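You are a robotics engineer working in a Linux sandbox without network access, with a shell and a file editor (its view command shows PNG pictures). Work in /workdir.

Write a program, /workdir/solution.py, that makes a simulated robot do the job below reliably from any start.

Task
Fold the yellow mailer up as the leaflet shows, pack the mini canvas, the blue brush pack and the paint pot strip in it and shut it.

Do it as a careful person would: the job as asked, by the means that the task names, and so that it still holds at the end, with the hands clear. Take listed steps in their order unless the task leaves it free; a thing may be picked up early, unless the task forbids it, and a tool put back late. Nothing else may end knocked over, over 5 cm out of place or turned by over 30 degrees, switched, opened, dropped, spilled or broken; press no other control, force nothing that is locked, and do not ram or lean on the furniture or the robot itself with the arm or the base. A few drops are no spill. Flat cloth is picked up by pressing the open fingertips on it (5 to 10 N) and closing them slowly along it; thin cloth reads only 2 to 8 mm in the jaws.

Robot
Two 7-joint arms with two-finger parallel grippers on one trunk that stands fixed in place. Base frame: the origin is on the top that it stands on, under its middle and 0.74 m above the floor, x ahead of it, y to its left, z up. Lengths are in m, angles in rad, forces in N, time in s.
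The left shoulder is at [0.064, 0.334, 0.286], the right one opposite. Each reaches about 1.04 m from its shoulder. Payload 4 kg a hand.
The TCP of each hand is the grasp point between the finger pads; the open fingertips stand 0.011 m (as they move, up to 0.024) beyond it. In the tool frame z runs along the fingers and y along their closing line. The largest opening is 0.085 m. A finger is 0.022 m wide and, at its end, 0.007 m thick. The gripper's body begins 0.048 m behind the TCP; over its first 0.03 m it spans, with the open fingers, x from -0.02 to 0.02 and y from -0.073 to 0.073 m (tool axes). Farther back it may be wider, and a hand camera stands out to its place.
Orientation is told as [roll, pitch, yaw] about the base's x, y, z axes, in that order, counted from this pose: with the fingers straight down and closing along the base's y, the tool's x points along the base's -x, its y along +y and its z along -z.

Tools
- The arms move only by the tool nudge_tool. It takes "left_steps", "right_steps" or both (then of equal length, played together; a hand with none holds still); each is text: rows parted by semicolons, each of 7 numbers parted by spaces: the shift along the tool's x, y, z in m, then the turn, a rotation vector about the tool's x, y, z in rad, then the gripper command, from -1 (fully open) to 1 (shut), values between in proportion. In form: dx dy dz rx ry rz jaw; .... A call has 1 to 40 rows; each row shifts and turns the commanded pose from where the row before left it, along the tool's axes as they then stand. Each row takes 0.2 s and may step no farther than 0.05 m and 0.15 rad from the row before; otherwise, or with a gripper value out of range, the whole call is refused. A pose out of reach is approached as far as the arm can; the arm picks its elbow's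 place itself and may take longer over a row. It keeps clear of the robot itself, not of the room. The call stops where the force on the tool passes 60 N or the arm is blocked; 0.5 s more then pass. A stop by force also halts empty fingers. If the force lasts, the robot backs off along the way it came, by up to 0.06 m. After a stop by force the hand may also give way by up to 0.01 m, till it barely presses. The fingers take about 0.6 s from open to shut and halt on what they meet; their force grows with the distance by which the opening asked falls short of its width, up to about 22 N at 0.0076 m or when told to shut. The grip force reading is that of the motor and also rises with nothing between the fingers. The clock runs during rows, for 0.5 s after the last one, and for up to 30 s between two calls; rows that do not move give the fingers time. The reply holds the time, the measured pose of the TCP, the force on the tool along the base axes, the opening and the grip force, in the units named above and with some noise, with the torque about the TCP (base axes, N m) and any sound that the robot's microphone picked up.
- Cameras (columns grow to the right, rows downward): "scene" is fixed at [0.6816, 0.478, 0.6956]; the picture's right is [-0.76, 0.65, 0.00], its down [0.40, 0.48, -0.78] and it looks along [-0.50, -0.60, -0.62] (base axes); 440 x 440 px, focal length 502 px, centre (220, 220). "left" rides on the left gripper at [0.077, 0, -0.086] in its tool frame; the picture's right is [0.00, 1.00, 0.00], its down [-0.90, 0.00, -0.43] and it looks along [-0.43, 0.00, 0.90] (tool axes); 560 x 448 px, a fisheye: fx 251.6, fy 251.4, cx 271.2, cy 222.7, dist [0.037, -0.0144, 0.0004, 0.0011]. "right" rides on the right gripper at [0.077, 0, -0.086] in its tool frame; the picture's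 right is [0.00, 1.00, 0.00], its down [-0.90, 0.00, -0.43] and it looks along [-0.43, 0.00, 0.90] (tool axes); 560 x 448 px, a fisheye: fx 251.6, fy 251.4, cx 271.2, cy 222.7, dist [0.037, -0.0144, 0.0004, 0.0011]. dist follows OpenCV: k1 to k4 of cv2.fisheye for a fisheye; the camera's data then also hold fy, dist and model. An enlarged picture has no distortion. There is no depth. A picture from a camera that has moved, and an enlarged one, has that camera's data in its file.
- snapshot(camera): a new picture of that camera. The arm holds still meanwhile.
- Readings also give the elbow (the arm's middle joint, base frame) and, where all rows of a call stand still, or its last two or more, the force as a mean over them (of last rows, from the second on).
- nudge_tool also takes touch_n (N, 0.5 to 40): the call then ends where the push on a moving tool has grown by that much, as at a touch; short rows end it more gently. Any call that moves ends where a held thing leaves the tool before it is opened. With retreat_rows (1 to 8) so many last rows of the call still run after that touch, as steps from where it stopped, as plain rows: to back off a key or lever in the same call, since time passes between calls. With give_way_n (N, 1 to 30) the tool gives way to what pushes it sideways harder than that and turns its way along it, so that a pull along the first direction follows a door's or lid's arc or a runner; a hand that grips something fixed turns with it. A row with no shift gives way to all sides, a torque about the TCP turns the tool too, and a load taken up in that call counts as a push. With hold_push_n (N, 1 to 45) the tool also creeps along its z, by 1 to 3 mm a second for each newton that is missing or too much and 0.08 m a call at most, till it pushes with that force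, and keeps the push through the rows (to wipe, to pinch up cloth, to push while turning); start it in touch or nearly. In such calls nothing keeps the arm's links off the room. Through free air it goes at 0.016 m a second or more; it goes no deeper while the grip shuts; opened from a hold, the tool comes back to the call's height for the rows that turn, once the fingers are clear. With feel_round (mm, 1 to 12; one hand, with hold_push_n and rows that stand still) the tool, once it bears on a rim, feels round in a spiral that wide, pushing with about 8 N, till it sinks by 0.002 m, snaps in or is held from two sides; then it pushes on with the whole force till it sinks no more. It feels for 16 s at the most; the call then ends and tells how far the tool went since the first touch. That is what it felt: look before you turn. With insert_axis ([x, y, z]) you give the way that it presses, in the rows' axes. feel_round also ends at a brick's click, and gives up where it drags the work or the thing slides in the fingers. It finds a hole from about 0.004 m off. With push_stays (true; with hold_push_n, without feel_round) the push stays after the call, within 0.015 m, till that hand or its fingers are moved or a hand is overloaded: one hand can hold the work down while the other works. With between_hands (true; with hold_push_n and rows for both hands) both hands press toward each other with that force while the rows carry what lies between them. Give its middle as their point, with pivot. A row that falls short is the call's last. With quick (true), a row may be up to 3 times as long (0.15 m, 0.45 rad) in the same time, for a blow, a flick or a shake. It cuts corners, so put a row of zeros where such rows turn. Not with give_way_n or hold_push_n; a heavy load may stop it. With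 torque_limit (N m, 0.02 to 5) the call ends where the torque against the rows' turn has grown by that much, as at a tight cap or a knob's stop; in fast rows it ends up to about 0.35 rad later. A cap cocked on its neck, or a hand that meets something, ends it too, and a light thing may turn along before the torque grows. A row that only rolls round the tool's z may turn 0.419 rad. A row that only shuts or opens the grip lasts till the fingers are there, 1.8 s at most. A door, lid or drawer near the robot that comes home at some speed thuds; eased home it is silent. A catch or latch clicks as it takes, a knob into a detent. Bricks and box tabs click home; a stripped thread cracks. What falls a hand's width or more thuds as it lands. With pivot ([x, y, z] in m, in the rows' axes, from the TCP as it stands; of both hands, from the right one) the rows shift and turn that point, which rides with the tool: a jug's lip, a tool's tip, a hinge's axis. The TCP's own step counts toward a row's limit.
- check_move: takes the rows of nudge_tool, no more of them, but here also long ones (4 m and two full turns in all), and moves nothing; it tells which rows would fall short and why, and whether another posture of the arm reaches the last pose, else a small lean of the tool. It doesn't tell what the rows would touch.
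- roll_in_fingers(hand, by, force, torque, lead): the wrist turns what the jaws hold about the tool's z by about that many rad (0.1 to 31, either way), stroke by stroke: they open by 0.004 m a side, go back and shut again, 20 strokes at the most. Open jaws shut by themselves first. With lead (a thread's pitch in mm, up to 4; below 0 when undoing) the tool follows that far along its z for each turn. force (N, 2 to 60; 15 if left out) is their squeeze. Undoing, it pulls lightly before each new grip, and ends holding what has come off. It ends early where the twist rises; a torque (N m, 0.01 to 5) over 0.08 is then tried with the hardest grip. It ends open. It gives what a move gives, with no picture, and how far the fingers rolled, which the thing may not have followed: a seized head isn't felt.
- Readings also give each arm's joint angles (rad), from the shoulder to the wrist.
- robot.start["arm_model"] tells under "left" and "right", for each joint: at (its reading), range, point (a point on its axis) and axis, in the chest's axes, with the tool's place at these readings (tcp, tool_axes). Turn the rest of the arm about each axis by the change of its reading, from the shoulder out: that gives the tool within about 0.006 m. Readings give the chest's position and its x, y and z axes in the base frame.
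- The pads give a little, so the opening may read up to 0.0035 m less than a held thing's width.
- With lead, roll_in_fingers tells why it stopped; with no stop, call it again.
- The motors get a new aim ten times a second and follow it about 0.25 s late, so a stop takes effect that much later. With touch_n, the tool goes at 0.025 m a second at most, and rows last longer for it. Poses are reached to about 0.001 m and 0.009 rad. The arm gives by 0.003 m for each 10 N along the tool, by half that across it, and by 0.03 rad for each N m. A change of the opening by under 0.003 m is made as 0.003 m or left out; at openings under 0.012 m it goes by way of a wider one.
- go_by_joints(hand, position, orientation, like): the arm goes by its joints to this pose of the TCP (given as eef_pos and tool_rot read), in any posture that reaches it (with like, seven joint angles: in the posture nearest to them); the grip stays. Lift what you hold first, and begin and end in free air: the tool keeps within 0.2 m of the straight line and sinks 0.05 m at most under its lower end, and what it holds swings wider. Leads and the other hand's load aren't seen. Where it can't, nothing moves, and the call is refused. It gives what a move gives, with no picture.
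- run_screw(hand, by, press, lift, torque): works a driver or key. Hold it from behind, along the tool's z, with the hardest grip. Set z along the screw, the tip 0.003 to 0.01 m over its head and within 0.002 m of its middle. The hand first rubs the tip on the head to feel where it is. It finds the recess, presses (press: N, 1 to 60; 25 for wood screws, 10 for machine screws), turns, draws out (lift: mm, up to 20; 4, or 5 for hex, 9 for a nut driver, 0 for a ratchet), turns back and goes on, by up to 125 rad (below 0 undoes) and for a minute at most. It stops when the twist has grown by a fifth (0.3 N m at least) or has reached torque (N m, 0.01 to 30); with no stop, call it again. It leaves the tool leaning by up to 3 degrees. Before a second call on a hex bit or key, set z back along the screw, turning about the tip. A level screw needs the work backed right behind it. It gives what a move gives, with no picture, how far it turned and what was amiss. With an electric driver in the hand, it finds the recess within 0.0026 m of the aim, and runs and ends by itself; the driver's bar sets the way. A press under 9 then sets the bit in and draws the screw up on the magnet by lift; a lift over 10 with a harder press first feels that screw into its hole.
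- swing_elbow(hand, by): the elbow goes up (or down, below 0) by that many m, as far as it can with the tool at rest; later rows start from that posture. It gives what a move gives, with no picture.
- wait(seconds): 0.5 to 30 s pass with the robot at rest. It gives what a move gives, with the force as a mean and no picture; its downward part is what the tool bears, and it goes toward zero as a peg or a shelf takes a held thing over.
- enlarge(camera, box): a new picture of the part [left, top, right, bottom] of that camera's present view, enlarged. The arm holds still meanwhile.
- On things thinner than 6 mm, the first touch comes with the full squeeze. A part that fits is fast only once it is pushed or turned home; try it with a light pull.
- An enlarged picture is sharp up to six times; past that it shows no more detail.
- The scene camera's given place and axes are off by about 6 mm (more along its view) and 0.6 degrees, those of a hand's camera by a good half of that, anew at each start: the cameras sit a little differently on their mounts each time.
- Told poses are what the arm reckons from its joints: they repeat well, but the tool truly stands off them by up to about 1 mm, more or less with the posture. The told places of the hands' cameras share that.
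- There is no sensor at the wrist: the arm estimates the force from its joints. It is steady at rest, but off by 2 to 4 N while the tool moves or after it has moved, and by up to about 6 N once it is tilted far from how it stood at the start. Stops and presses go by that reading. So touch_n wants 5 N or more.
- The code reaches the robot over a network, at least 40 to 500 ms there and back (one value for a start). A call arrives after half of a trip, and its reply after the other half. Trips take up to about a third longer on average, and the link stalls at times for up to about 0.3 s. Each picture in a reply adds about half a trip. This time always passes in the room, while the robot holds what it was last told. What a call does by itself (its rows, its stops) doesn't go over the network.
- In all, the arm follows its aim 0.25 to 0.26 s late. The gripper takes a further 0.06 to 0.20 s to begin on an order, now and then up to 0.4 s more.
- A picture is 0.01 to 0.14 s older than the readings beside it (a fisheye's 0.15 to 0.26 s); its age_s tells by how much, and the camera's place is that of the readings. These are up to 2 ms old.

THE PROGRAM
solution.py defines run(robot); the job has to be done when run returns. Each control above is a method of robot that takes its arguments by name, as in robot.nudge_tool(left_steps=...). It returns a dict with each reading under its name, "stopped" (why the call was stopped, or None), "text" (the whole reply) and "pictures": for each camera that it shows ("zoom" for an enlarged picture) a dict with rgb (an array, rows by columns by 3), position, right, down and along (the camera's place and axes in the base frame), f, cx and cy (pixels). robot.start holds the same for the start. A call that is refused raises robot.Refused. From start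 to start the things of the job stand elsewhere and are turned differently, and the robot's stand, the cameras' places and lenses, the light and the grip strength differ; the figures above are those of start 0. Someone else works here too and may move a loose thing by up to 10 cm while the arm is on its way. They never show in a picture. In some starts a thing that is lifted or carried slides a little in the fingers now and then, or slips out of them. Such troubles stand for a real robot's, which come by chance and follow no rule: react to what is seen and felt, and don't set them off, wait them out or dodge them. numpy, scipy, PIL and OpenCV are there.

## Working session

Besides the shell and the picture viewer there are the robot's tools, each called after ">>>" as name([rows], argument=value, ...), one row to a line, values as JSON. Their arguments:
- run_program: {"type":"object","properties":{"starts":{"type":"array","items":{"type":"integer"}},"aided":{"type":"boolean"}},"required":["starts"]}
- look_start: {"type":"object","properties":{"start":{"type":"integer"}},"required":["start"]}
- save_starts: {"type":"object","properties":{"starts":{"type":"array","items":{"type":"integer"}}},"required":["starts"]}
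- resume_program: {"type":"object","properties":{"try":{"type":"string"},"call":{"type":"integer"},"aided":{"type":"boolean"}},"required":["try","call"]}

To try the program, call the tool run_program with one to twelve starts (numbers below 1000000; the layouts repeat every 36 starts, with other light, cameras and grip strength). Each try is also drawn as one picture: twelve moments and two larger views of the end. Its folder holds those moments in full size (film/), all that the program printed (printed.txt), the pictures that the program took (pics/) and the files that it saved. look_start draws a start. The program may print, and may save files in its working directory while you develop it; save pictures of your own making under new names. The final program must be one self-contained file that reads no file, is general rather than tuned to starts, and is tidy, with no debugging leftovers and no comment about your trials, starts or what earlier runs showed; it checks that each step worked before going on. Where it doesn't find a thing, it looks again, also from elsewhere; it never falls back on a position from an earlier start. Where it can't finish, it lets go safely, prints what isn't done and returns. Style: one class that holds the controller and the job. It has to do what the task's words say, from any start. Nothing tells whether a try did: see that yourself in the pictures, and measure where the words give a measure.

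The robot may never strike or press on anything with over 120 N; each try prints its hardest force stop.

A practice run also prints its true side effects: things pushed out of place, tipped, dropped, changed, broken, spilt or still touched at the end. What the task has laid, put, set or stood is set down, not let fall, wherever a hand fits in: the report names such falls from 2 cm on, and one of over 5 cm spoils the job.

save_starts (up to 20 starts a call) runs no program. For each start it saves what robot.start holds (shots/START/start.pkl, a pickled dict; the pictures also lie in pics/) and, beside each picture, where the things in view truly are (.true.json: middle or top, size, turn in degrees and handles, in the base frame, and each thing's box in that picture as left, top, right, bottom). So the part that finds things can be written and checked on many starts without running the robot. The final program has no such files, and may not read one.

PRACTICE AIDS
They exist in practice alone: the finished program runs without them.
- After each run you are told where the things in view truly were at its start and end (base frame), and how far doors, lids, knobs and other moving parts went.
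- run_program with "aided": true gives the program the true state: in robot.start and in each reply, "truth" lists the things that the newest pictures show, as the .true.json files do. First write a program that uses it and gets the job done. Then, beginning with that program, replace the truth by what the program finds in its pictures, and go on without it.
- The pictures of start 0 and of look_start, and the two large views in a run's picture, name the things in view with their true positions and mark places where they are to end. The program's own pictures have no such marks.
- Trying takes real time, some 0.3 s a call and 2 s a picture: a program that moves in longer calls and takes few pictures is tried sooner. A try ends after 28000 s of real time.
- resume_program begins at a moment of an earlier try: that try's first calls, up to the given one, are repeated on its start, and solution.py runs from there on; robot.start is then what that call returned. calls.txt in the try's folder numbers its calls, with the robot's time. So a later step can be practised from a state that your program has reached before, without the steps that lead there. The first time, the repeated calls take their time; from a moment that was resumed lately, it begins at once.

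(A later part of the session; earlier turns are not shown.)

```bash
cd /workdir; sed -n 1,420p dev/job.py
```

```text
"""Folds the yellow mailer, packs the three art things in it and shuts it.

The mailer's frame has its origin under the middle of the floor, y toward the lid and x along the front wall.
A pose is (TCP position, tool axes, opening); a place on the table is (x, y, yaw).
"""
import itertools
import re

import cv2
import numpy as np
from scipy.optimize import least_squares
from scipy.spatial import cKDTree
from scipy.spatial.transform import Rotation

DEG = np.pi / 180
EX, EY, EZ = np.eye(3)
OPEN = 0.085
WRIST = 0.31
FINGER = 0.011
HALF = 0.0015
HIGH = 0.32
CELL = 0.005
HAND = {1: 'left', -1: 'right'}
SIDE = {'left': 1, 'right': -1}
SHOULDER = {'left': np.array([0.064, 0.334, 0.286]), 'right': np.array([0.064, -0.334, 0.286])}
PILLARS = np.array([[0, 0], [0.062, 0.334], [0.062, -0.334]])
LID_CREASE = np.array([0, 0.0653, 0.0764])
ITEMS = {'mini canvas': (0.080, 0.054, 0.016),
         'blue brush pack': (0.140, 0.034, 0.016),
         'paint pot strip': (0.143, 0.027, 0.018)}
# Balls that fill the hand: x and y from the fingertips' middle, height over them, radius.
HULL = np.array([(0, 0.05, 0.055, 0.024), (0, -0.05, 0.055, 0.024), (0, 0.05, 0.09, 0.026), (0, -0.05, 0.09, 0.026),
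                 (0.077, 0, 0.105, 0.032), (0.07, 0, 0.16, 0.04), (-0.035, 0, 0.12, 0.032), (0, 0, 0.15, 0.048),
                 (0, 0, 0.22, 0.048), (0, 0, 0.29, 0.052)])


# ---- geometry ----

def turn(vector):
    return Rotation.from_rotvec(vector).as_matrix()


def wrap(angle):
    return (angle + np.pi) % (2 * np.pi) - np.pi


def unit(vector):
    return np.asarray(vector, float) / np.linalg.norm(vector)


def tilted(a, b, degrees):
    """The direction a, swung by so many degrees toward b."""
    return np.asarray(a) * np.cos(degrees * DEG) + np.asarray(b) * np.sin(degrees * DEG)


def tool_axes(along, camera):
    z = unit(along)
    x = unit(camera - z * (z @ camera))
    return np.column_stack([x, np.cross(z, x), z])


def tip_reach(width):
    """How far the fingertips stand beyond the TCP at this opening."""
    return np.sqrt(0.0575 ** 2 - (width / 2 - 0.0057) ** 2) - 0.033


def placed(place, points):
    """Points of a thing's own frame in the base frame."""
    return np.asarray(points) @ turn(EZ * place[2]).T + [place[0], place[1], 0]


def moved(pose, old, new):
    """The pose carried along with a thing that goes from one place to another."""
    return placed([*new[:2], new[2] - old[2]], pose[0] - [*old[:2], 0]), turn(EZ * (new[2] - old[2])) @ pose[1], pose[2]


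def raised(pose, height):
    return (np.array([*pose[0][:2], max(height, pose[0][2])]), *pose[1:])


def grid(centre, half, step):
    x, y = (np.arange(-(h // step), h // step + 1) * step for h in np.broadcast_to(half, 2))
    return np.stack(np.meshgrid(centre[0] + x, centre[1] + y, indexing='ij'), -1)


def lifted(cells, height):
    return np.concatenate([cells, np.full((*cells.shape[:-1], 1), height)], -1)


def blank():
    """The mailer's panels, each with its parent, a point of its crease, the crease's axis and points of its rim."""
    def whole(half):
        return half + [(-x, y) for x, y in half[::-1]]

    ear = [(99.8, 67), (159.4, 67), (159.4, 120.5), (133, 134.5), (99.8, 137)]
    inner = [(185.1, -61.5), (258, -58), (260, -34), (258, -15), (258, 15), (260, 34), (258, 58), (185.1, 61.5)]
    wing = [(92, 143), (112, 147), (130, 159), (144.5, 175), (158, 195), (158, 234), (92, 257)]
    panels = {
        'floor': (None, (0, 0), (0, 0), whole([(103.4, -64), (103.4, 64)])),
        'front': ('floor', (0, -64), (0, -1), whole([(0, -127.5), (8, -130.5), (11, -138.5), (99.8, -138.5), (99.8, -64)])),
        'back': ('floor', (0, 64), (0, 1), whole([(99.8, 64), (99.8, 138.9)])),
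        'lid': ('back', (0, 138.9), (0, 1), whole([(92, 138.9), (92, 263.6)])),
        'tuck': ('lid', (0, 263.6), (0, 1), whole([(87.4, 263.6), (87.4, 312), (81.5, 326.5), (67, 332)]))}
    for side in HAND:
        for name, parent, crease, rim in (
                ('front ear', 'front', 99.8, [(x, -y) for x, y in ear]),
                ('back ear', 'back', 99.8, ear),
                ('outer', 'floor', 103.4, [(103.4, -65.5), (178.3, -65.5), (178.3, 65.5), (103.4, 65.5)]),
                ('top', ('outer', side), 178.3, [(178.3, -65.5), (185.1, -65.5), (185.1, 65.5), (178.3, 65.5)]),
                ('inner', ('top', side), 185.1, inner),
                ('wing', 'lid', 92, wing)):
            panels[name, side] = (parent, (side * crease, 0), (side, 0), [(side * x, y) for x, y in rim])
    for name, (parent, crease, out, corners) in panels.items():
        corners = lifted(np.array(corners) / 1000, 0)
        rim = np.vstack([np.linspace(a, b, int(np.linalg.norm(b - a) / 0.007) + 2)
                         for a, b in zip(corners, np.roll(corners, -1, 0)) if np.any(a != b)])
        panels[name] = (parent, np.array([*crease, 0]) / 1000, np.cross([*out, 0], EZ), rim)
    return panels


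PANELS = blank()


def rims(place, angles, eye=EZ):
    """The rim of each panel, on the face that is turned to the eye."""
    frames, result = {None: (turn(EZ * place[2]), np.array([*place[:2], HALF]))}, []
    folds = turn([panel[2] * angles[name] * DEG for name, panel in PANELS.items()])
    for fold, (name, (parent, crease, _, rim)) in zip(folds, PANELS.items()):
        axes, origin = frames[parent]
        axes, origin = frames[name] = axes @ fold, origin + axes @ (crease - fold @ crease)
        result.append(origin + (rim + EZ * np.copysign(HALF, (eye - origin) @ axes[:, 2])) @ axes.T)
    return result


def spots(place, angles, shares):
    """Points spread over the panels, at these shares of the way from their middles to their rims."""
    return np.vstack([rim.mean(0) + share * (rim[::5] - rim.mean(0)) for rim in rims(place, angles) for share in shares])


# ---- pictures ----

def project(picture, points, mount):
    """Where these points show in the picture; mount is the camera's shift and turn from its told pose."""
    axes = np.column_stack([picture['right'], picture['down'], picture['along']])
    seen = ((points - picture['position']) @ axes - mount[:3]) @ turn(mount[3:])
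    off = np.hypot(seen[..., 0], seen[..., 1]) + 1e-9
    angle = np.arctan2(off, seen[..., 2])
    if 'dist' in picture:
        radius = angle * np.polyval([*picture['dist'][::-1], 1], np.minimum(angle, 1.4) ** 2)
    else:
        radius = np.tan(np.minimum(angle, 1.4))
    focal = [picture['f'], picture.get('fy', picture['f'])]
    return seen[..., :2] * (radius / off)[..., None] * focal + [picture['cx'] - 0.5, picture['cy'] - 0.5]


def sample(image, pixels):
    return cv2.remap(image, pixels.astype(np.float32), None, cv2.INTER_LINEAR)


def hues(rgb):
    """Warmth, green tint and brightness, on a scale on which the light only adds a constant."""
    return np.log(rgb + 4) @ np.float32([[1, -0.6, 0], [0, 1.2, 0.8], [-1, -0.6, 0]])


def classify(picture):
    """Adds to a picture how yellow each pixel is, and which pixels show card, the blue table or something pale."""
    rgb = cv2.GaussianBlur(np.asarray(picture['rgb'], np.float32), (0, 0), 0.8)
    warmth, tint, _ = hues(rgb).transpose(2, 0, 1)
    card = (warmth > 0.6) & (tint > 0.27)
    plain = (abs(tint) < 0.12) & (rgb[..., 2] > 56)
    table = plain & (abs(warmth + 0.2) < 0.35)
    table &= warmth < np.percentile(np.r_[warmth[table], 0], 25) + 0.22
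    pale = plain & ~table & (abs(warmth - 0.2) < 0.45)
    return dict(picture, colour=rgb, tone=rgb @ np.float32([0.5, 0.5, -1]),
                card=np.float32(card), table=np.float32(table), pale=np.float32(pale))


def outlines(picture, place, angles, mount):
    parts = rims(place, angles, picture['position'])
    return np.split(project(picture, np.vstack(parts), mount), np.cumsum([len(part) for part in parts[:-1]]))


def filled(shape, polygons):
    mask = np.zeros(shape, np.uint8)
    for polygon in polygons:
        cv2.fillPoly(mask, [np.int32(np.round(polygon * 8))], 1, shift=3)
    return mask


def card_edges(picture, polygons, reach):
    """Seeks card against table across the expected silhouette: at which rim points, their normals, and the edge."""
    points = np.vstack(polygons)
    before, after = (np.vstack([np.roll(polygon, k, 0) for polygon in polygons]) - points for k in (1, -1))
    normals = (before - after)[:, ::-1] * [1, -1]
    normals /= np.linalg.norm(normals, axis=1, keepdims=True) + 1e-9
    across = points[:, None] + normals[:, None] * np.array([-6, -2.5, 2.5, 6])[:, None]
    covered = sample(filled(picture['tone'].shape, polygons), across).astype(int)
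    outer = (abs(covered @ [1, 1, -1, -1]) == 2) & (np.sum(before * after, 1) < -1)
    normals *= (covered[:, 1] - covered[:, 2])[:, None]
    steps = np.arange(-reach - 3, reach + 4)
    lines = points[:, None] + normals[:, None] * steps[:, None]
    card, table = sample(picture['card'], lines), sample(cv2.dilate(picture['table'], np.ones((5, 5))), lines)
    drop = -np.gradient(sample(picture['tone'], lines), axis=1)
    fits = (card[:, :-6] > 0.9) & (card[:, 6:] < 0.1) & (table[:, 6:] > 0.9)
    fits &= drop[:, 3:-3] >= np.maximum(drop[:, 2:-4], drop[:, 4:-2])
    score = fits * drop[:, 3:-3] / (1 + abs(steps[3:-3]) / reach)
    found = np.flatnonzero(outer & (score.max(1) > 4))
    best = score[found].argmax(1) + 3
    a, b, c = (drop[found, best + k] for k in (-1, 0, 1))
    offset = steps[best] + (c - a) / (2 * (2 * b - a - c) + 1e-6)
    return found, normals[found], points[found] + normals[found] * offset[:, None]


def pattern(name, x, y, ground):
    """The colours of an item's top and its surroundings at these places of its own frame (mm)."""
    rgb = np.zeros((*x.shape, 3), np.float32) + np.float32(ground)
    length, width, _ = np.array(ITEMS[name]) * 500
    top = (abs(x) < length) & (abs(y) < width)
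    if name == 'mini canvas':
        rgb[top] = 235, 230, 215
        rgb[np.hypot(abs(x) - 14, (y + 4) / 1.3) < 9] = 235, 205, 105
        rgb[np.hypot(np.minimum(abs(x - 2), abs(abs(x + 1) - 27)), (y - 12) / 1.6) < 4.5] = 115, 120, 85
    elif name == 'blue brush pack':
        rgb[top] = 50, 88, 145
        rgb[(abs(x + 36) < 27) & (abs(y) < 10) | (abs(x - 32) < 31) & (abs(y) < 5)] = 115, 128, 160
    else:
        for k, colour in enumerate(((230, 205, 80), (92, 122, 178), (105, 145, 82), (225, 152, 148), (228, 228, 215))):
            rgb[np.hypot(x - 29 * (k - 2), y) < width] = colour
    return rgb, (abs(x) < length + 9) & (abs(y) < width + 9)


def match(name, view, cells, yaws, ground):
    """The best likeness of an item in a view from above, and its place."""
    def soft(rgb):
        return hues(cv2.GaussianBlur(rgb, (0, 0), 0.0025 / step))

    step, best = cells[1, 0, 0] - cells[0, 0, 0], (0, np.zeros(3))
    view, own = soft(view), grid((0, 0), ITEMS[name][0] / 2 + 0.012, step)
    for yaw in yaws:
        rgb, mask = pattern(name, *(own @ turn(EZ * yaw)[:2, :2] * 1000).transpose(2, 0, 1), ground)
        score = cv2.matchTemplate(view, soft(rgb), cv2.TM_CCOEFF_NORMED, mask=np.float32(mask))
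        score[~(abs(score) <= 1)] = 0
        row, column = np.unravel_index(score.argmax(), score.shape)
        if score[row, column] > best[0]:
            best = score[row, column], np.r_[cells[row + len(own) // 2, column + len(own) // 2], yaw]
    return best


class Packer:
    def __init__(self, robot):
        self.robot = robot
        self.state = robot.start
        self.aim = {hand: self.pose(hand) for hand in SIDE}
        self.clicks = 0
        self.mounts = {camera: np.zeros(6) for camera in ('left', 'right', 'scene')}
        self.place = np.array([0.25, 0.0, 0.0])
        self.angles = dict.fromkeys(PANELS, 0.0)
        self.slack = {}
        self.items = {}
        self.cells = grid((0.27, 0), (0.45, 0.95), CELL)
        self.free = self.tall = self.zone = np.zeros(self.cells.shape[:2], bool)
        self.edge = None

    # ---- arms ----

    def call(self, name, **arguments):
        reply = getattr(self.robot, name)(**arguments)
        if 'left_eef_pos' in reply:
            self.state = reply
        self.clicks += sum(line.count('click') for line in reply['text'].splitlines() if line.startswith('heard'))
        return reply

    def pose(self, hand):
        axes = Rotation.from_euler('xyz', self.state[hand + '_tool_rot']).as_matrix() @ np.diag([-1., 1, -1])
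        return np.array(self.state[hand + '_eef_pos']), axes, min(self.state[hand + '_gripper_width'], OPEN)

    def resync(self, hand):
        self.aim[hand] = self.pose(hand)[:2] + self.aim[hand][2:]

    @staticmethod
    def divide(start, way, step):
        """The way in pieces that are short enough for one row each."""
        poses = [start]
        for q, to, width in way:
            p, axes, _ = poses[-1]
            spin = Rotation.from_matrix(axes.T @ to).as_rotvec()
            n = max(1, int(np.ceil(max(np.linalg.norm(q - p) / step, np.linalg.norm(spin) / 0.14))))
            poses += [(p + (q - p) * k / n, axes @ turn(spin * k / n), width) for k in range(1, n + 1)]
        return poses[1:]

    @staticmethod
    def rows(poses):
        return ';'.join('%.6f %.6f %.6f %.6f %.6f %.6f %.3f' % (
            *(axes.T @ (q - p)), *Rotation.from_matrix(axes.T @ to).as_rotvec(), 1 - 2 * width / OPEN)
            for (p, axes, _), (q, to, width) in zip(poses, poses[1:]))

    def move(self, hand, way, step=0.045, **options):
        """Takes the hand through these poses, or with touch_n up to a touch; tells whether it touched."""
        way = self.divide(self.aim[hand], way, step)
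        while way:
            part, way = way[:40], way[40:]
            reply = self.call('nudge_tool', **{hand + '_steps': self.rows([self.aim[hand]] + part)}, **options)
            self.aim[hand], stop = part[-1], reply['stopped']
            if not stop and 'out of reach' not in reply['text']:
                continue
            self.resync(hand)
            if not stop:
                if np.linalg.norm(self.aim[hand][0] - part[-1][0]) > 0.008:
                    raise RuntimeError('the %s hand fell short' % hand)
                way = self.divide(self.aim[hand], way, 0.045)
            elif 'left the tool' in stop:
                row = re.search(r'row (\d+)', stop)
                way = self.divide(self.aim[hand], part[int(row.group(1)) - 1 if row else -1:] + way, 0.045)
            elif 'touch_n' in options:
                return True
            else:
                raise RuntimeError('the %s hand was %s' % (hand, stop))
        return False

    def shift(self, hand, by, **options):
        p, axes, width = self.aim[hand]
        return self.move(hand, [(p + by, axes, width)], **options)

    def grip(self, hand, width):
        self.move(hand, [(*self.aim[hand][:2], width)])

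    @staticmethod
    def polar(hand, pose):
        """The wrist's distance and bearing from the shoulder, the height, the hand's yaw from that bearing, its lean."""
        p, axes, _ = pose
        wrist = p - WRIST * axes[:, 2] - SHOULDER[hand]
        bearing = np.arctan2(wrist[1], wrist[0])
        lean = np.cross(-EZ, axes[:, 2])
        lean *= np.arccos(np.clip(-axes[2, 2], -1, 1)) / (np.linalg.norm(lean) + 1e-12)
        x = turn(-lean) @ axes[:, 0]
        return np.array([np.hypot(*wrist[:2]), bearing, p[2], wrap(np.arctan2(x[1], x[0]) - bearing), *lean[:2]])

    def swing(self, hand, start, end):
        """A way that takes the wrist round its shoulder and never turns it through its stop."""
        a, b = self.polar(hand, start), self.polar(hand, end)
        wound = -SIDE[hand] * self.state[hand + '_joint angles'][6]
        a[3] = wound + wrap(a[3] - wound)
        n = int(np.max(np.abs(b - a) / [0.04, 0.08, 0.04, 0.12, 0.12, 0.12])) + 1
        way = []
        for radius, bearing, height, yaw, *lean in np.linspace(a, b, n + 1)[1:]:
            axes = turn([*lean, 0]) @ tool_axes(-EZ, tilted(EX, EY, (yaw + bearing) / DEG))
            p = SHOULDER[hand] + radius * tilted(EX, EY, bearing / DEG) + WRIST * axes[:, 2]
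            way.append((np.array([p[0], p[1], height]), axes, end[2]))
        return way

    def rise(self, hand, height):
        if self.pose(hand)[0][2] < height - 0.003:
            self.move(hand, [raised(self.aim[hand], height)])
        self.resync(hand)

    def descent(self, hand, pose, over):
        """The way across at the height `over` and down to the pose, slowly at the end."""
        way = self.swing(hand, raised(self.aim[hand], over), raised(pose, over))
        if pose[0][2] < over:
            way += [raised(pose, min(pose[0][2] + gap, over)) for gap in (0.03, 0.02, 0.01, 0)]
        return way

    def travel(self, hand, pose, over):
        self.rise(hand, over)
        self.move(hand, self.descent(hand, pose, over))

    def reaches(self, hand, pose, over):
        way = [self.aim[hand], raised(self.aim[hand], over)] + self.descent(hand, pose, over)[::-2][::-1]
        return 'every row is in reach' in self.call('check_move', **{hand + '_steps': self.rows(way[:41])})['text']

    def hover(self, hand, x, y, height=HIGH, yaw=0):
        """Brings the open hand upright over this point, its camera on the side given by yaw."""
        pose = np.array([x, y, height]), tool_axes(-EZ, tilted(EX, EY, yaw)), OPEN
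        if np.linalg.norm(self.aim[hand][0] - pose[0]) + np.linalg.norm(self.aim[hand][1] - pose[1]) > 0.03:
            self.travel(hand, pose, height)

    def park(self, hand):
        self.hover(hand, 0.35, SIDE[hand] * 0.52)

    def withdraw(self, hand):
        """Takes the hand up and aside, to where its camera still sees the mailer."""
        self.hover(hand, 0.38, self.place[1] + SIDE[hand] * 0.3)

    def press(self, hand, force):
        """Presses straight down and keeps pressing till the hand is moved again."""
        self.call('nudge_tool', **{hand + '_steps': self.rows([self.aim[hand]] * 9)},
                  hold_push_n=force, push_stays=True, insert_axis=list(-self.aim[hand][1][2]))

    def at(self, tips, along, camera, width=0.0):
        """The pose with the middle of the fingertips at this point; all in the mailer's frame."""
        axes = turn(EZ * self.place[2]) @ tool_axes(along, np.asarray(camera, float))
        return placed(self.place, tips) - tip_reach(width) * axes[:, 2], axes, width

    def approach(self, hand, pose, over=0.20):
        """Goes above a pose on the mailer, looks again and comes down to it."""
        before = self.place
        self.travel(hand, raised(pose, over), over)
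        self.locate()
        self.travel(hand, moved(pose, before, self.place), over)

    # ---- seeing the mailer ----

    def snapshot(self, camera):
        if camera != 'scene':
            return classify(dict(self.call('snapshot', camera=camera)['pictures'][camera], camera=camera))
        whole = self.robot.start['pictures']['scene']
        pixels = project(whole, spots(self.place, self.angles, [1.8]), self.mounts[camera])
        corners = np.clip([pixels.min(0) - 10, pixels.max(0) + 10], 0, whole['rgb'].shape[1::-1])
        reply = self.call('enlarge', camera=camera, box=[int(value) for value in corners.flat])
        return classify(dict(reply['pictures']['zoom'], camera=camera))

    def shown(self, pictures, layer, points):
        return np.array([sample(picture[layer], project(picture, points, self.mounts[picture['camera']]))
                         for picture in pictures])

    def search(self, pictures, half, yaws):
        """Puts the model where it covers the most card and the least table."""
        for step in (0.03, 0.01):
            own, centres = spots(np.zeros(3), self.angles, [0.8]), grid(self.place, half, step).reshape(-1, 2)
            scores = []
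```

```bash
cd /workdir; sed -n 420,740p dev/job.py
```

```text
            scores = []
            for yaw in self.place[2] + yaws:
                points = placed([0, 0, yaw], own) + lifted(centres, 0)[:, None]
                scores.append((self.shown(pictures, 'card', points) - self.shown(pictures, 'table', points)).sum((0, 2)))
            k, centre = np.unravel_index(np.argmax(scores), np.shape(scores))
            self.place = np.r_[centres[centre], wrap(self.place[2] + yaws[k])]
            half, yaws = 0.035, np.arange(-9, 10, 3) * DEG

    def fit(self, pictures, cameras=()):
        """Moves the model, and these cameras, till its silhouette lies on the edges in the pictures."""
        scale = np.r_[0.03, 0.03, 0.15, list(self.slack.values()), np.tile([0.004] * 3 + [0.007] * 3, len(cameras))]

        def model(change):
            shift, folds, mounts = np.split(change * scale, [3, 3 + len(self.slack)])
            return (self.place + shift,
                    {**self.angles, **{name: self.angles[name] + by for name, by in zip(self.slack, folds)}},
                    {**self.mounts, **{name: self.mounts[name] + by for name, by in zip(cameras, mounts.reshape(-1, 6))}})

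        def polygons(change):
            place, angles, mounts = model(change)
            return [outlines(picture, place, angles, mounts[picture['camera']]) for picture in pictures]

        def residuals(change):
            miss = np.concatenate([np.sum((np.vstack(shape)[found] - edge) * normals, 1)
                                   for shape, (found, normals, edge) in zip(polygons(change), edges)])
            return np.r_[miss / np.sqrt(1 + (4 * miss / reach) ** 2) / 2, change]

        change = np.zeros(len(scale))
        for reach in (16, 8, 4):
            edges = [card_edges(picture, shape, reach) for picture, shape in zip(pictures, polygons(change))]
            change = least_squares(residuals, change, max_nfev=6, x_scale='jac').x
        self.place, self.angles, self.mounts = model(change)
        return sum(len(found) for found, _, _ in edges)

    def mismatch(self, pictures, angles):
        """How many pixels show card outside the model's silhouette or table inside it."""
        total = 0
        for picture in pictures:
            inside = filled(picture['tone'].shape, outlines(picture, self.place, angles, self.mounts[picture['camera']]))
            total += np.where(inside, picture['table'], picture['card']).sum()
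        return total

    def locate(self):
        pictures = [self.snapshot(camera) for camera in self.mounts]
        points = spots(self.place, self.angles, [0.8])[None]
        if self.shown(pictures, 'table', points).sum() > 0.15 * self.shown(pictures, 'card', points).sum():
            self.search(pictures, 0.13, np.arange(-36, 37, 12) * DEG)
        if self.fit(pictures) < 25:
            raise RuntimeError('the mailer is not in sight')
        return pictures

    def expect(self, angles, slack=5):
        self.angles = {**self.angles, **angles}
        self.slack.update(dict.fromkeys(angles, slack))

    def measure(self, name, expected):
        """The angle at which this panel is seen; the expected one where the pictures allow it."""
        self.expect({name: expected})
        pictures = self.locate()
        trials = np.r_[self.angles[name], np.arange(0, 121, 10)]
        costs = np.array([self.mismatch(pictures, {**self.angles, name: angle}) for angle in trials])
        if costs[0] > costs.min() + 300:
            self.expect({name: trials[costs.argmin()]})
            self.fit(pictures)
        return self.angles[name]

    # ---- seeing the table and the items ----

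    def find(self, name, picture, centre, half, base=0.0):
        """The likeness and the place of an item that lies at this height, within `half` of the centre."""
        ground = (140, 105, 35) if base else (80, 92, 106)
        cells = grid(centre, np.add(half, 0.085), CELL)
        view = self.shown([picture], 'colour', lifted(cells, base + ITEMS[name][2]))[0]
        likeness, place = match(name, view, cells, np.arange(0, 360, 10) * DEG, ground)
        if likeness < 0.4:
            return 0, place
        cells = grid(place, ITEMS[name][0] / 2 + 0.022, 0.0015)
        view = self.shown([picture], 'colour', lifted(cells, base + ITEMS[name][2]))[0]
        return match(name, view, cells, place[2] + np.arange(-9, 10, 1.5) * DEG, ground)

    def views(self, stations):
        pictures = []
        for side, hand in HAND.items():
            for x, y, yaw in stations:
                self.hover(hand, x, side * y, yaw=side * yaw)
                pictures.append(self.snapshot(hand))
            self.park(hand)
        return pictures

    def find_items(self, names, pictures):
        for name in names:
            likeness, place = max((self.find(name, picture, (0.22, picture['position'][1]), 0.33) for picture in pictures),
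                                  key=lambda result: result[0])
            if likeness > 0.7:
                self.items[name] = place

    def pixels(self, points):
        return ((points[:, :2] - self.cells[0, 0]) / CELL)[:, ::-1]

    def footprint(self, polygons, margin=0.0):
        mask = filled(self.free.shape, [self.pixels(polygon) for polygon in polygons])
        return cv2.distanceTransform(1 - mask, cv2.DIST_L2, 5) * CELL <= margin

    @staticmethod
    def corners(name, place, margin=(0, 0)):
        half = np.array(ITEMS[name][:2]) / 2 + margin
        return placed(place, lifted(half * [[1, 1], [-1, 1], [-1, -1], [1, -1]], 0))

    def map_table(self, pictures):
        """Notes where the table is bare, where tall things stand on it and where it ends."""
        points = lifted(self.cells, 0)
        table, card, pale = (self.shown(pictures, layer, points).max(0) > 0.5 for layer in ('table', 'card', 'pale'))
        covered = self.footprint(rims(self.place, self.angles) + [self.corners(*item) for item in self.items.items()], 0.025)
        self.free = cv2.morphologyEx(np.uint8(table | covered), cv2.MORPH_CLOSE, np.ones((3, 3))) > 0
        middle = abs(self.cells[0, :, 1]) < 0.4
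        ahead = (self.cells[:, 0, 0] > 0.3) & (table[:, middle].mean(1) < 0.2)
        self.edge = self.cells[np.argmax(ahead) if ahead.any() else -1, 0, 0] - CELL / 2
        self.free &= self.cells[..., 0] < self.edge
        self.tall = cv2.morphologyEx(np.uint8((card | pale) & ~self.free & ~table & ~covered), cv2.MORPH_OPEN, np.ones((9, 9))) > 0

    def survey(self):
        for hand in SIDE:
            self.rise(hand, HIGH)
        for hand in SIDE:
            self.park(hand)
        pictures = self.views([(0.35, 0.52, 0), (0.36, 0.17, 0), (0.30, -0.04, -90), (0.27, -0.04, -160)])
        self.search(pictures[1::2], (0.2, 0.45), np.arange(0, 360, 12) * DEG)
        if self.fit(pictures + [self.snapshot('scene')], list(self.mounts)) < 300:
            raise RuntimeError('the flat mailer was not found')
        self.find_items(ITEMS, pictures[:2] + pictures[4:6])
        self.map_table(pictures)
        return pictures

    # ---- folding ----

    def hold_floor(self, hand, x, y, camera, width=OPEN, force=20):
        self.approach(hand, self.at([x, y, 0.008], -EZ, camera, width))
        self.press(hand, force)

    def crease(self, hand, name, action, least, expected=90):
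        """Works a crease till it is seen to have taken."""
        for _ in range(3):
            try:
                action()
            except RuntimeError as trouble:
                print(trouble)
            self.rise(hand, 0.20)
            if self.measure(name, expected) >= least:
                return
        raise RuntimeError('the fold %s does not stay' % (name,))

    def flap_pose(self, hinge, out, length, angle, lean, sway=0, overlap=None, preload=None):
        """The shut fingers against a flap that has risen by this angle from the table."""
        if overlap is None:
            overlap = np.interp(angle, [25, 70], [0.003, 0.012])
        if preload is None:
            preload = np.interp(angle, [20, 60], [0.003, 0])
        flap, along, face = tilted(out, EZ, angle), tilted(-EZ, -out, lean), tilted(-out, EZ, lean)
        edge = hinge + flap * length + HALF * tilted(-EZ, out, angle)
        tips = edge + overlap * (along if angle + lean < 90 else -flap) + (preload - FINGER) * face
        return self.at(tips + EZ * 0.007 * abs(np.sin(sway * DEG)), tilted(along, EY, sway), -face)

    def lift_edge(self, hand, hinge, out, length, start, sway=0):
        """Sets a fingertip against the edge of a flap and raises it by friction."""
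        self.approach(hand, self.flap_pose(hinge, out, length, start, 0, sway, -0.008, -0.008))
        self.move(hand, [self.flap_pose(hinge, out, length, start, 0, sway, preload=-0.008),
                         self.flap_pose(hinge, out, length, start, 0, sway)], step=0.004)
        self.move(hand, [self.flap_pose(hinge, out, length, a, 0, sway) for a in (10, 20, 30, 40) if a > start], step=0.007)

    def overbend(self, hand, arc, seconds):
        self.move(hand, arc)
        self.call('wait', seconds=seconds)
        self.move(hand, arc[-2::-1][:7])

    def fold_front_wall(self):
        hinge, length, start = np.array([-0.022, -0.064, HALF]), 0.0745, self.angles['front']
        self.lift_edge('right', hinge, -EY, length, start)
        self.overbend('right', [self.flap_pose(hinge, -EY, length, a, np.interp(a, [50, 90, 140], [0, 12, 35]))
                                for a in (*range(50, 141, 10), 153) if a > start], 8)

    def fold_front_ear(self, side):
        """Takes the ear between the jaws from above and turns it about its crease."""
        hand, start = HAND[side], self.angles['front ear', side]

        def on_ear(angle, width):
            lean = 90 - self.angles['front']
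            up, ear = tilted(EZ, -EY, lean), tilted(side * EX, tilted(EY, EZ, lean), angle)
            return self.at([side * 0.0998, -0.064, HALF] + 0.046 * up + 0.044 * ear, -up, -ear, width)

        self.approach(hand, on_ear(start, 0.03))
        self.move(hand, [on_ear(start, 0.0045)] * 3)
        self.overbend(hand, [on_ear(a, 0.0045) for a in (*range(10, 151, 10), 158) if a > start], 5)
        self.move(hand, [on_ear(90, 0.025)] * 2)

    def fold_back_ear(self, side, hand, sway):
        hinge, length, start = np.array([side * 0.0998, 0.095, HALF]), 0.0591, self.angles['back ear', side]
        self.lift_edge(hand, hinge, side * EX, length, start, sway)
        self.overbend(hand, [self.flap_pose(hinge, side * EX, length, a, np.interp(a, [50, 110], [0, 30]), sway)
                             for a in range(50, 161, 10) if a > start], 1)
        self.move(hand, [self.flap_pose(hinge, side * EX, length, 75, 10, sway)])

    def bend_side(self, side):
        """Lifts the side's free edge, gets under it and bends the outer wall up."""
        hand, out = HAND[side], side * EX
        self.lift_edge(hand, np.array([side * 0.182, 0, HALF]), out, 0.076, 0)
        base = np.array([side * 0.1034, 0, HALF])
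        arc = [self.flap_pose(base, out, 0.072, a, 45, overlap=0.012, preload=0) for a in (45, 55, 65, 75, 85, 91)]
        self.move(hand, [self.at([side * 0.228, 0, 0.045], tilted(-EZ, -out, 25), out),
                         self.at([side * 0.20, 0, 0.042], tilted(-EZ, -out, 40), out)] + arc, step=0.02)
        self.call('wait', seconds=2)
        self.move(hand, arc[-2::-1] + [self.at([side * 0.22, 0, 0.06], tilted(-EZ, -out, 30), out)])
        self.expect({('top', side): 10, ('inner', side): 10}, 10)

    def raise_back_wall(self):
        """Pulls the wall up by the corner of its ear, which turns in the pinch, and keeps hold of it."""
        def on_ear(angle, width=0.0):
            along = tilted(-EZ, EY, angle / 6)
            corner = [0.0998, 0.064, HALF] + turn(EX * angle * DEG) @ [0, 0.052, 0.052]
            return self.at(corner + 0.006 * along, along, -EY, width)

        self.approach('left', on_ear(0, 0.04))
        self.move('left', [on_ear(0)] * 4)
        self.move('left', [on_ear(a) for a in (*range(4, 97, 4), 97)])
        self.expect({'lid': 0, 'tuck': 0, ('wing', 1): 0, ('wing', -1): 0}, 2)
        if self.measure('back', 90) < 80:
            raise RuntimeError('the back wall did not come up')

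    def roll_side(self, side):
        """One finger raises the outer wall, the other rolls the inner wall over the ears and down."""
        hand, out = HAND[side], side * EX

        def jaws(x, z, lean, width):
            return self.at(x * out + z * EZ + width / 2 * tilted(-out, EZ, lean), tilted(-EZ, -out, lean), -EY, width)

        self.approach(hand, jaws(0.275, 0.062, 45, 0.055), 0.24)
        self.move(hand, [jaws(0.15, 0.058, 45, 0.055), jaws(0.108, 0.056, 45, 0.055), jaws(0.108, 0.052, 30, 0.055),
                         jaws(0.107, 0.046, 15, 0.05), jaws(0.106, 0.036, 0, 0.045), jaws(0.106, 0.022, 0, 0.045)], step=0.008)
        self.move(hand, [jaws(0.105, z, 0, w) for z, w in zip(np.linspace(0.022, 0.027, 6), (0.038, 0.031, 0.024, 0.017, 0.01, 0))])
        for width in (0, 0.014, 0.03):
            self.grip(hand, width)
        self.shift(hand, EZ * 0.075)
        self.grip(hand, 0)

    def lock_side(self, side):
        """Rolls a side up and presses its tabs into their slots; the hand stays on the wall."""
        hand, before = HAND[side], self.clicks
        self.roll_side(side)
        for y in (0, 0.03, -0.03):
            self.move(hand, [self.at([side * 0.099, y, z], -EZ, -EY) for z in (0.092, 0.082)])
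            self.press(hand, 28)
            if self.clicks >= before + 2:
                self.expect({('outer', side): 90, ('top', side): 92, ('inner', side): 87.5, ('front ear', side): 90,
                             ('back ear', side): 90, 'front': 89.5, 'back': 89.5}, 0.5)
                return
            self.rise(hand, 0.116)
        raise RuntimeError('the tabs of a side wall did not click home')

    def slide(self, hand, tips, camera, goal, via=()):
        """Slides the mailer to the goal by a pinch on a panel that stands upright."""
        for _ in range(3):
            self.approach(hand, self.at(tips, -EZ, camera, 0.04))
            self.move(hand, [self.at(tips, -EZ, camera)] * 4)
            if self.pose(hand)[2] > 0.0015:
                start, pose = self.place, self.aim[hand]
                places = np.vstack([*via, np.linspace(via[-1] if len(via) else start, goal, 6)[1:]])
                self.move(hand, [moved(pose, start, place) for place in places], step=0.02)
                self.place, via = np.array(goal), ()
            self.move(hand, [(*self.aim[hand][:2], 0.04)] * 2)
            self.rise(hand, 0.20)
            self.locate()
            if np.linalg.norm((self.place - goal) * [1, 1, 0.2]) < 0.007:
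                return
        raise RuntimeError('the mailer could not be slid to its place')

    def fold_tray(self, site):
        self.withdraw('right')
        self.hold_floor('left', 0.0, 0.042, turn(EZ * np.clip(np.pi / 2 - self.place[2], -0.25, 0.25)) @ EY)
        self.crease('right', 'front', self.fold_front_wall, 78, 86)
        self.withdraw('left')
        self.slide('right', [0, -0.0645, 0.035], -EX, site)
        for side in (-1, 1):
            hand = HAND[side]
            self.withdraw(hand)
            self.hold_floor(HAND[-side], -side * 0.035, 0.038, -EY)
            self.crease(hand, ('front ear', side), lambda: self.fold_front_ear(side), 75)
            if self.angles['back ear', side] < 75:
                self.crease(hand, ('back ear', side), lambda: self.fold_back_ear(side, hand, 18), 75)
            self.crease(hand, ('outer', side), lambda: self.bend_side(side), 25, 43)
        self.withdraw('left')
        self.hold_floor('right', -0.025, -0.008, -EY, 0.055, 28)
        self.raise_back_wall()
        self.rise('right', 0.24)
        self.lock_side(-1)
        self.grip('left', 0.03)
        self.rise('left', 0.24)
        self.lock_side(1)
        for hand in SIDE:
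            self.withdraw(hand)

    # ---- shutting ----

    @staticmethod
    def on_tuck(lid, tuck, x, depth):
        """A point of the tuck flap and the flap's direction, at these angles of the two creases."""
        flap = tilted(EZ, -EY, lid + tuck)
        return LID_CREASE + x * EX + 0.1247 * tilted(EZ, -EY, lid) + depth * flap, flap

    def tuck_pinch(self, side, lid, tuck, width=0.0):
        tips, flap = self.on_tuck(lid, tuck, side * 0.025, 0.035)
        return self.at(tips, -flap, side * EX, width)

    def hold_tuck(self, side):
        self.approach(HAND[side], self.tuck_pinch(side, -1, 0, 0.06), HIGH)
        self.move(HAND[side], [self.tuck_pinch(side, -1, 0)] * 4)
        if self.pose(HAND[side])[2] < 0.0015:
            raise RuntimeError('the lid is not in the jaws')

    def fold_wing(self, side):
        """One finger sweeps the wing round, then the jaws squeeze it against the lid."""
        hand, out = HAND[side], side * EX
```

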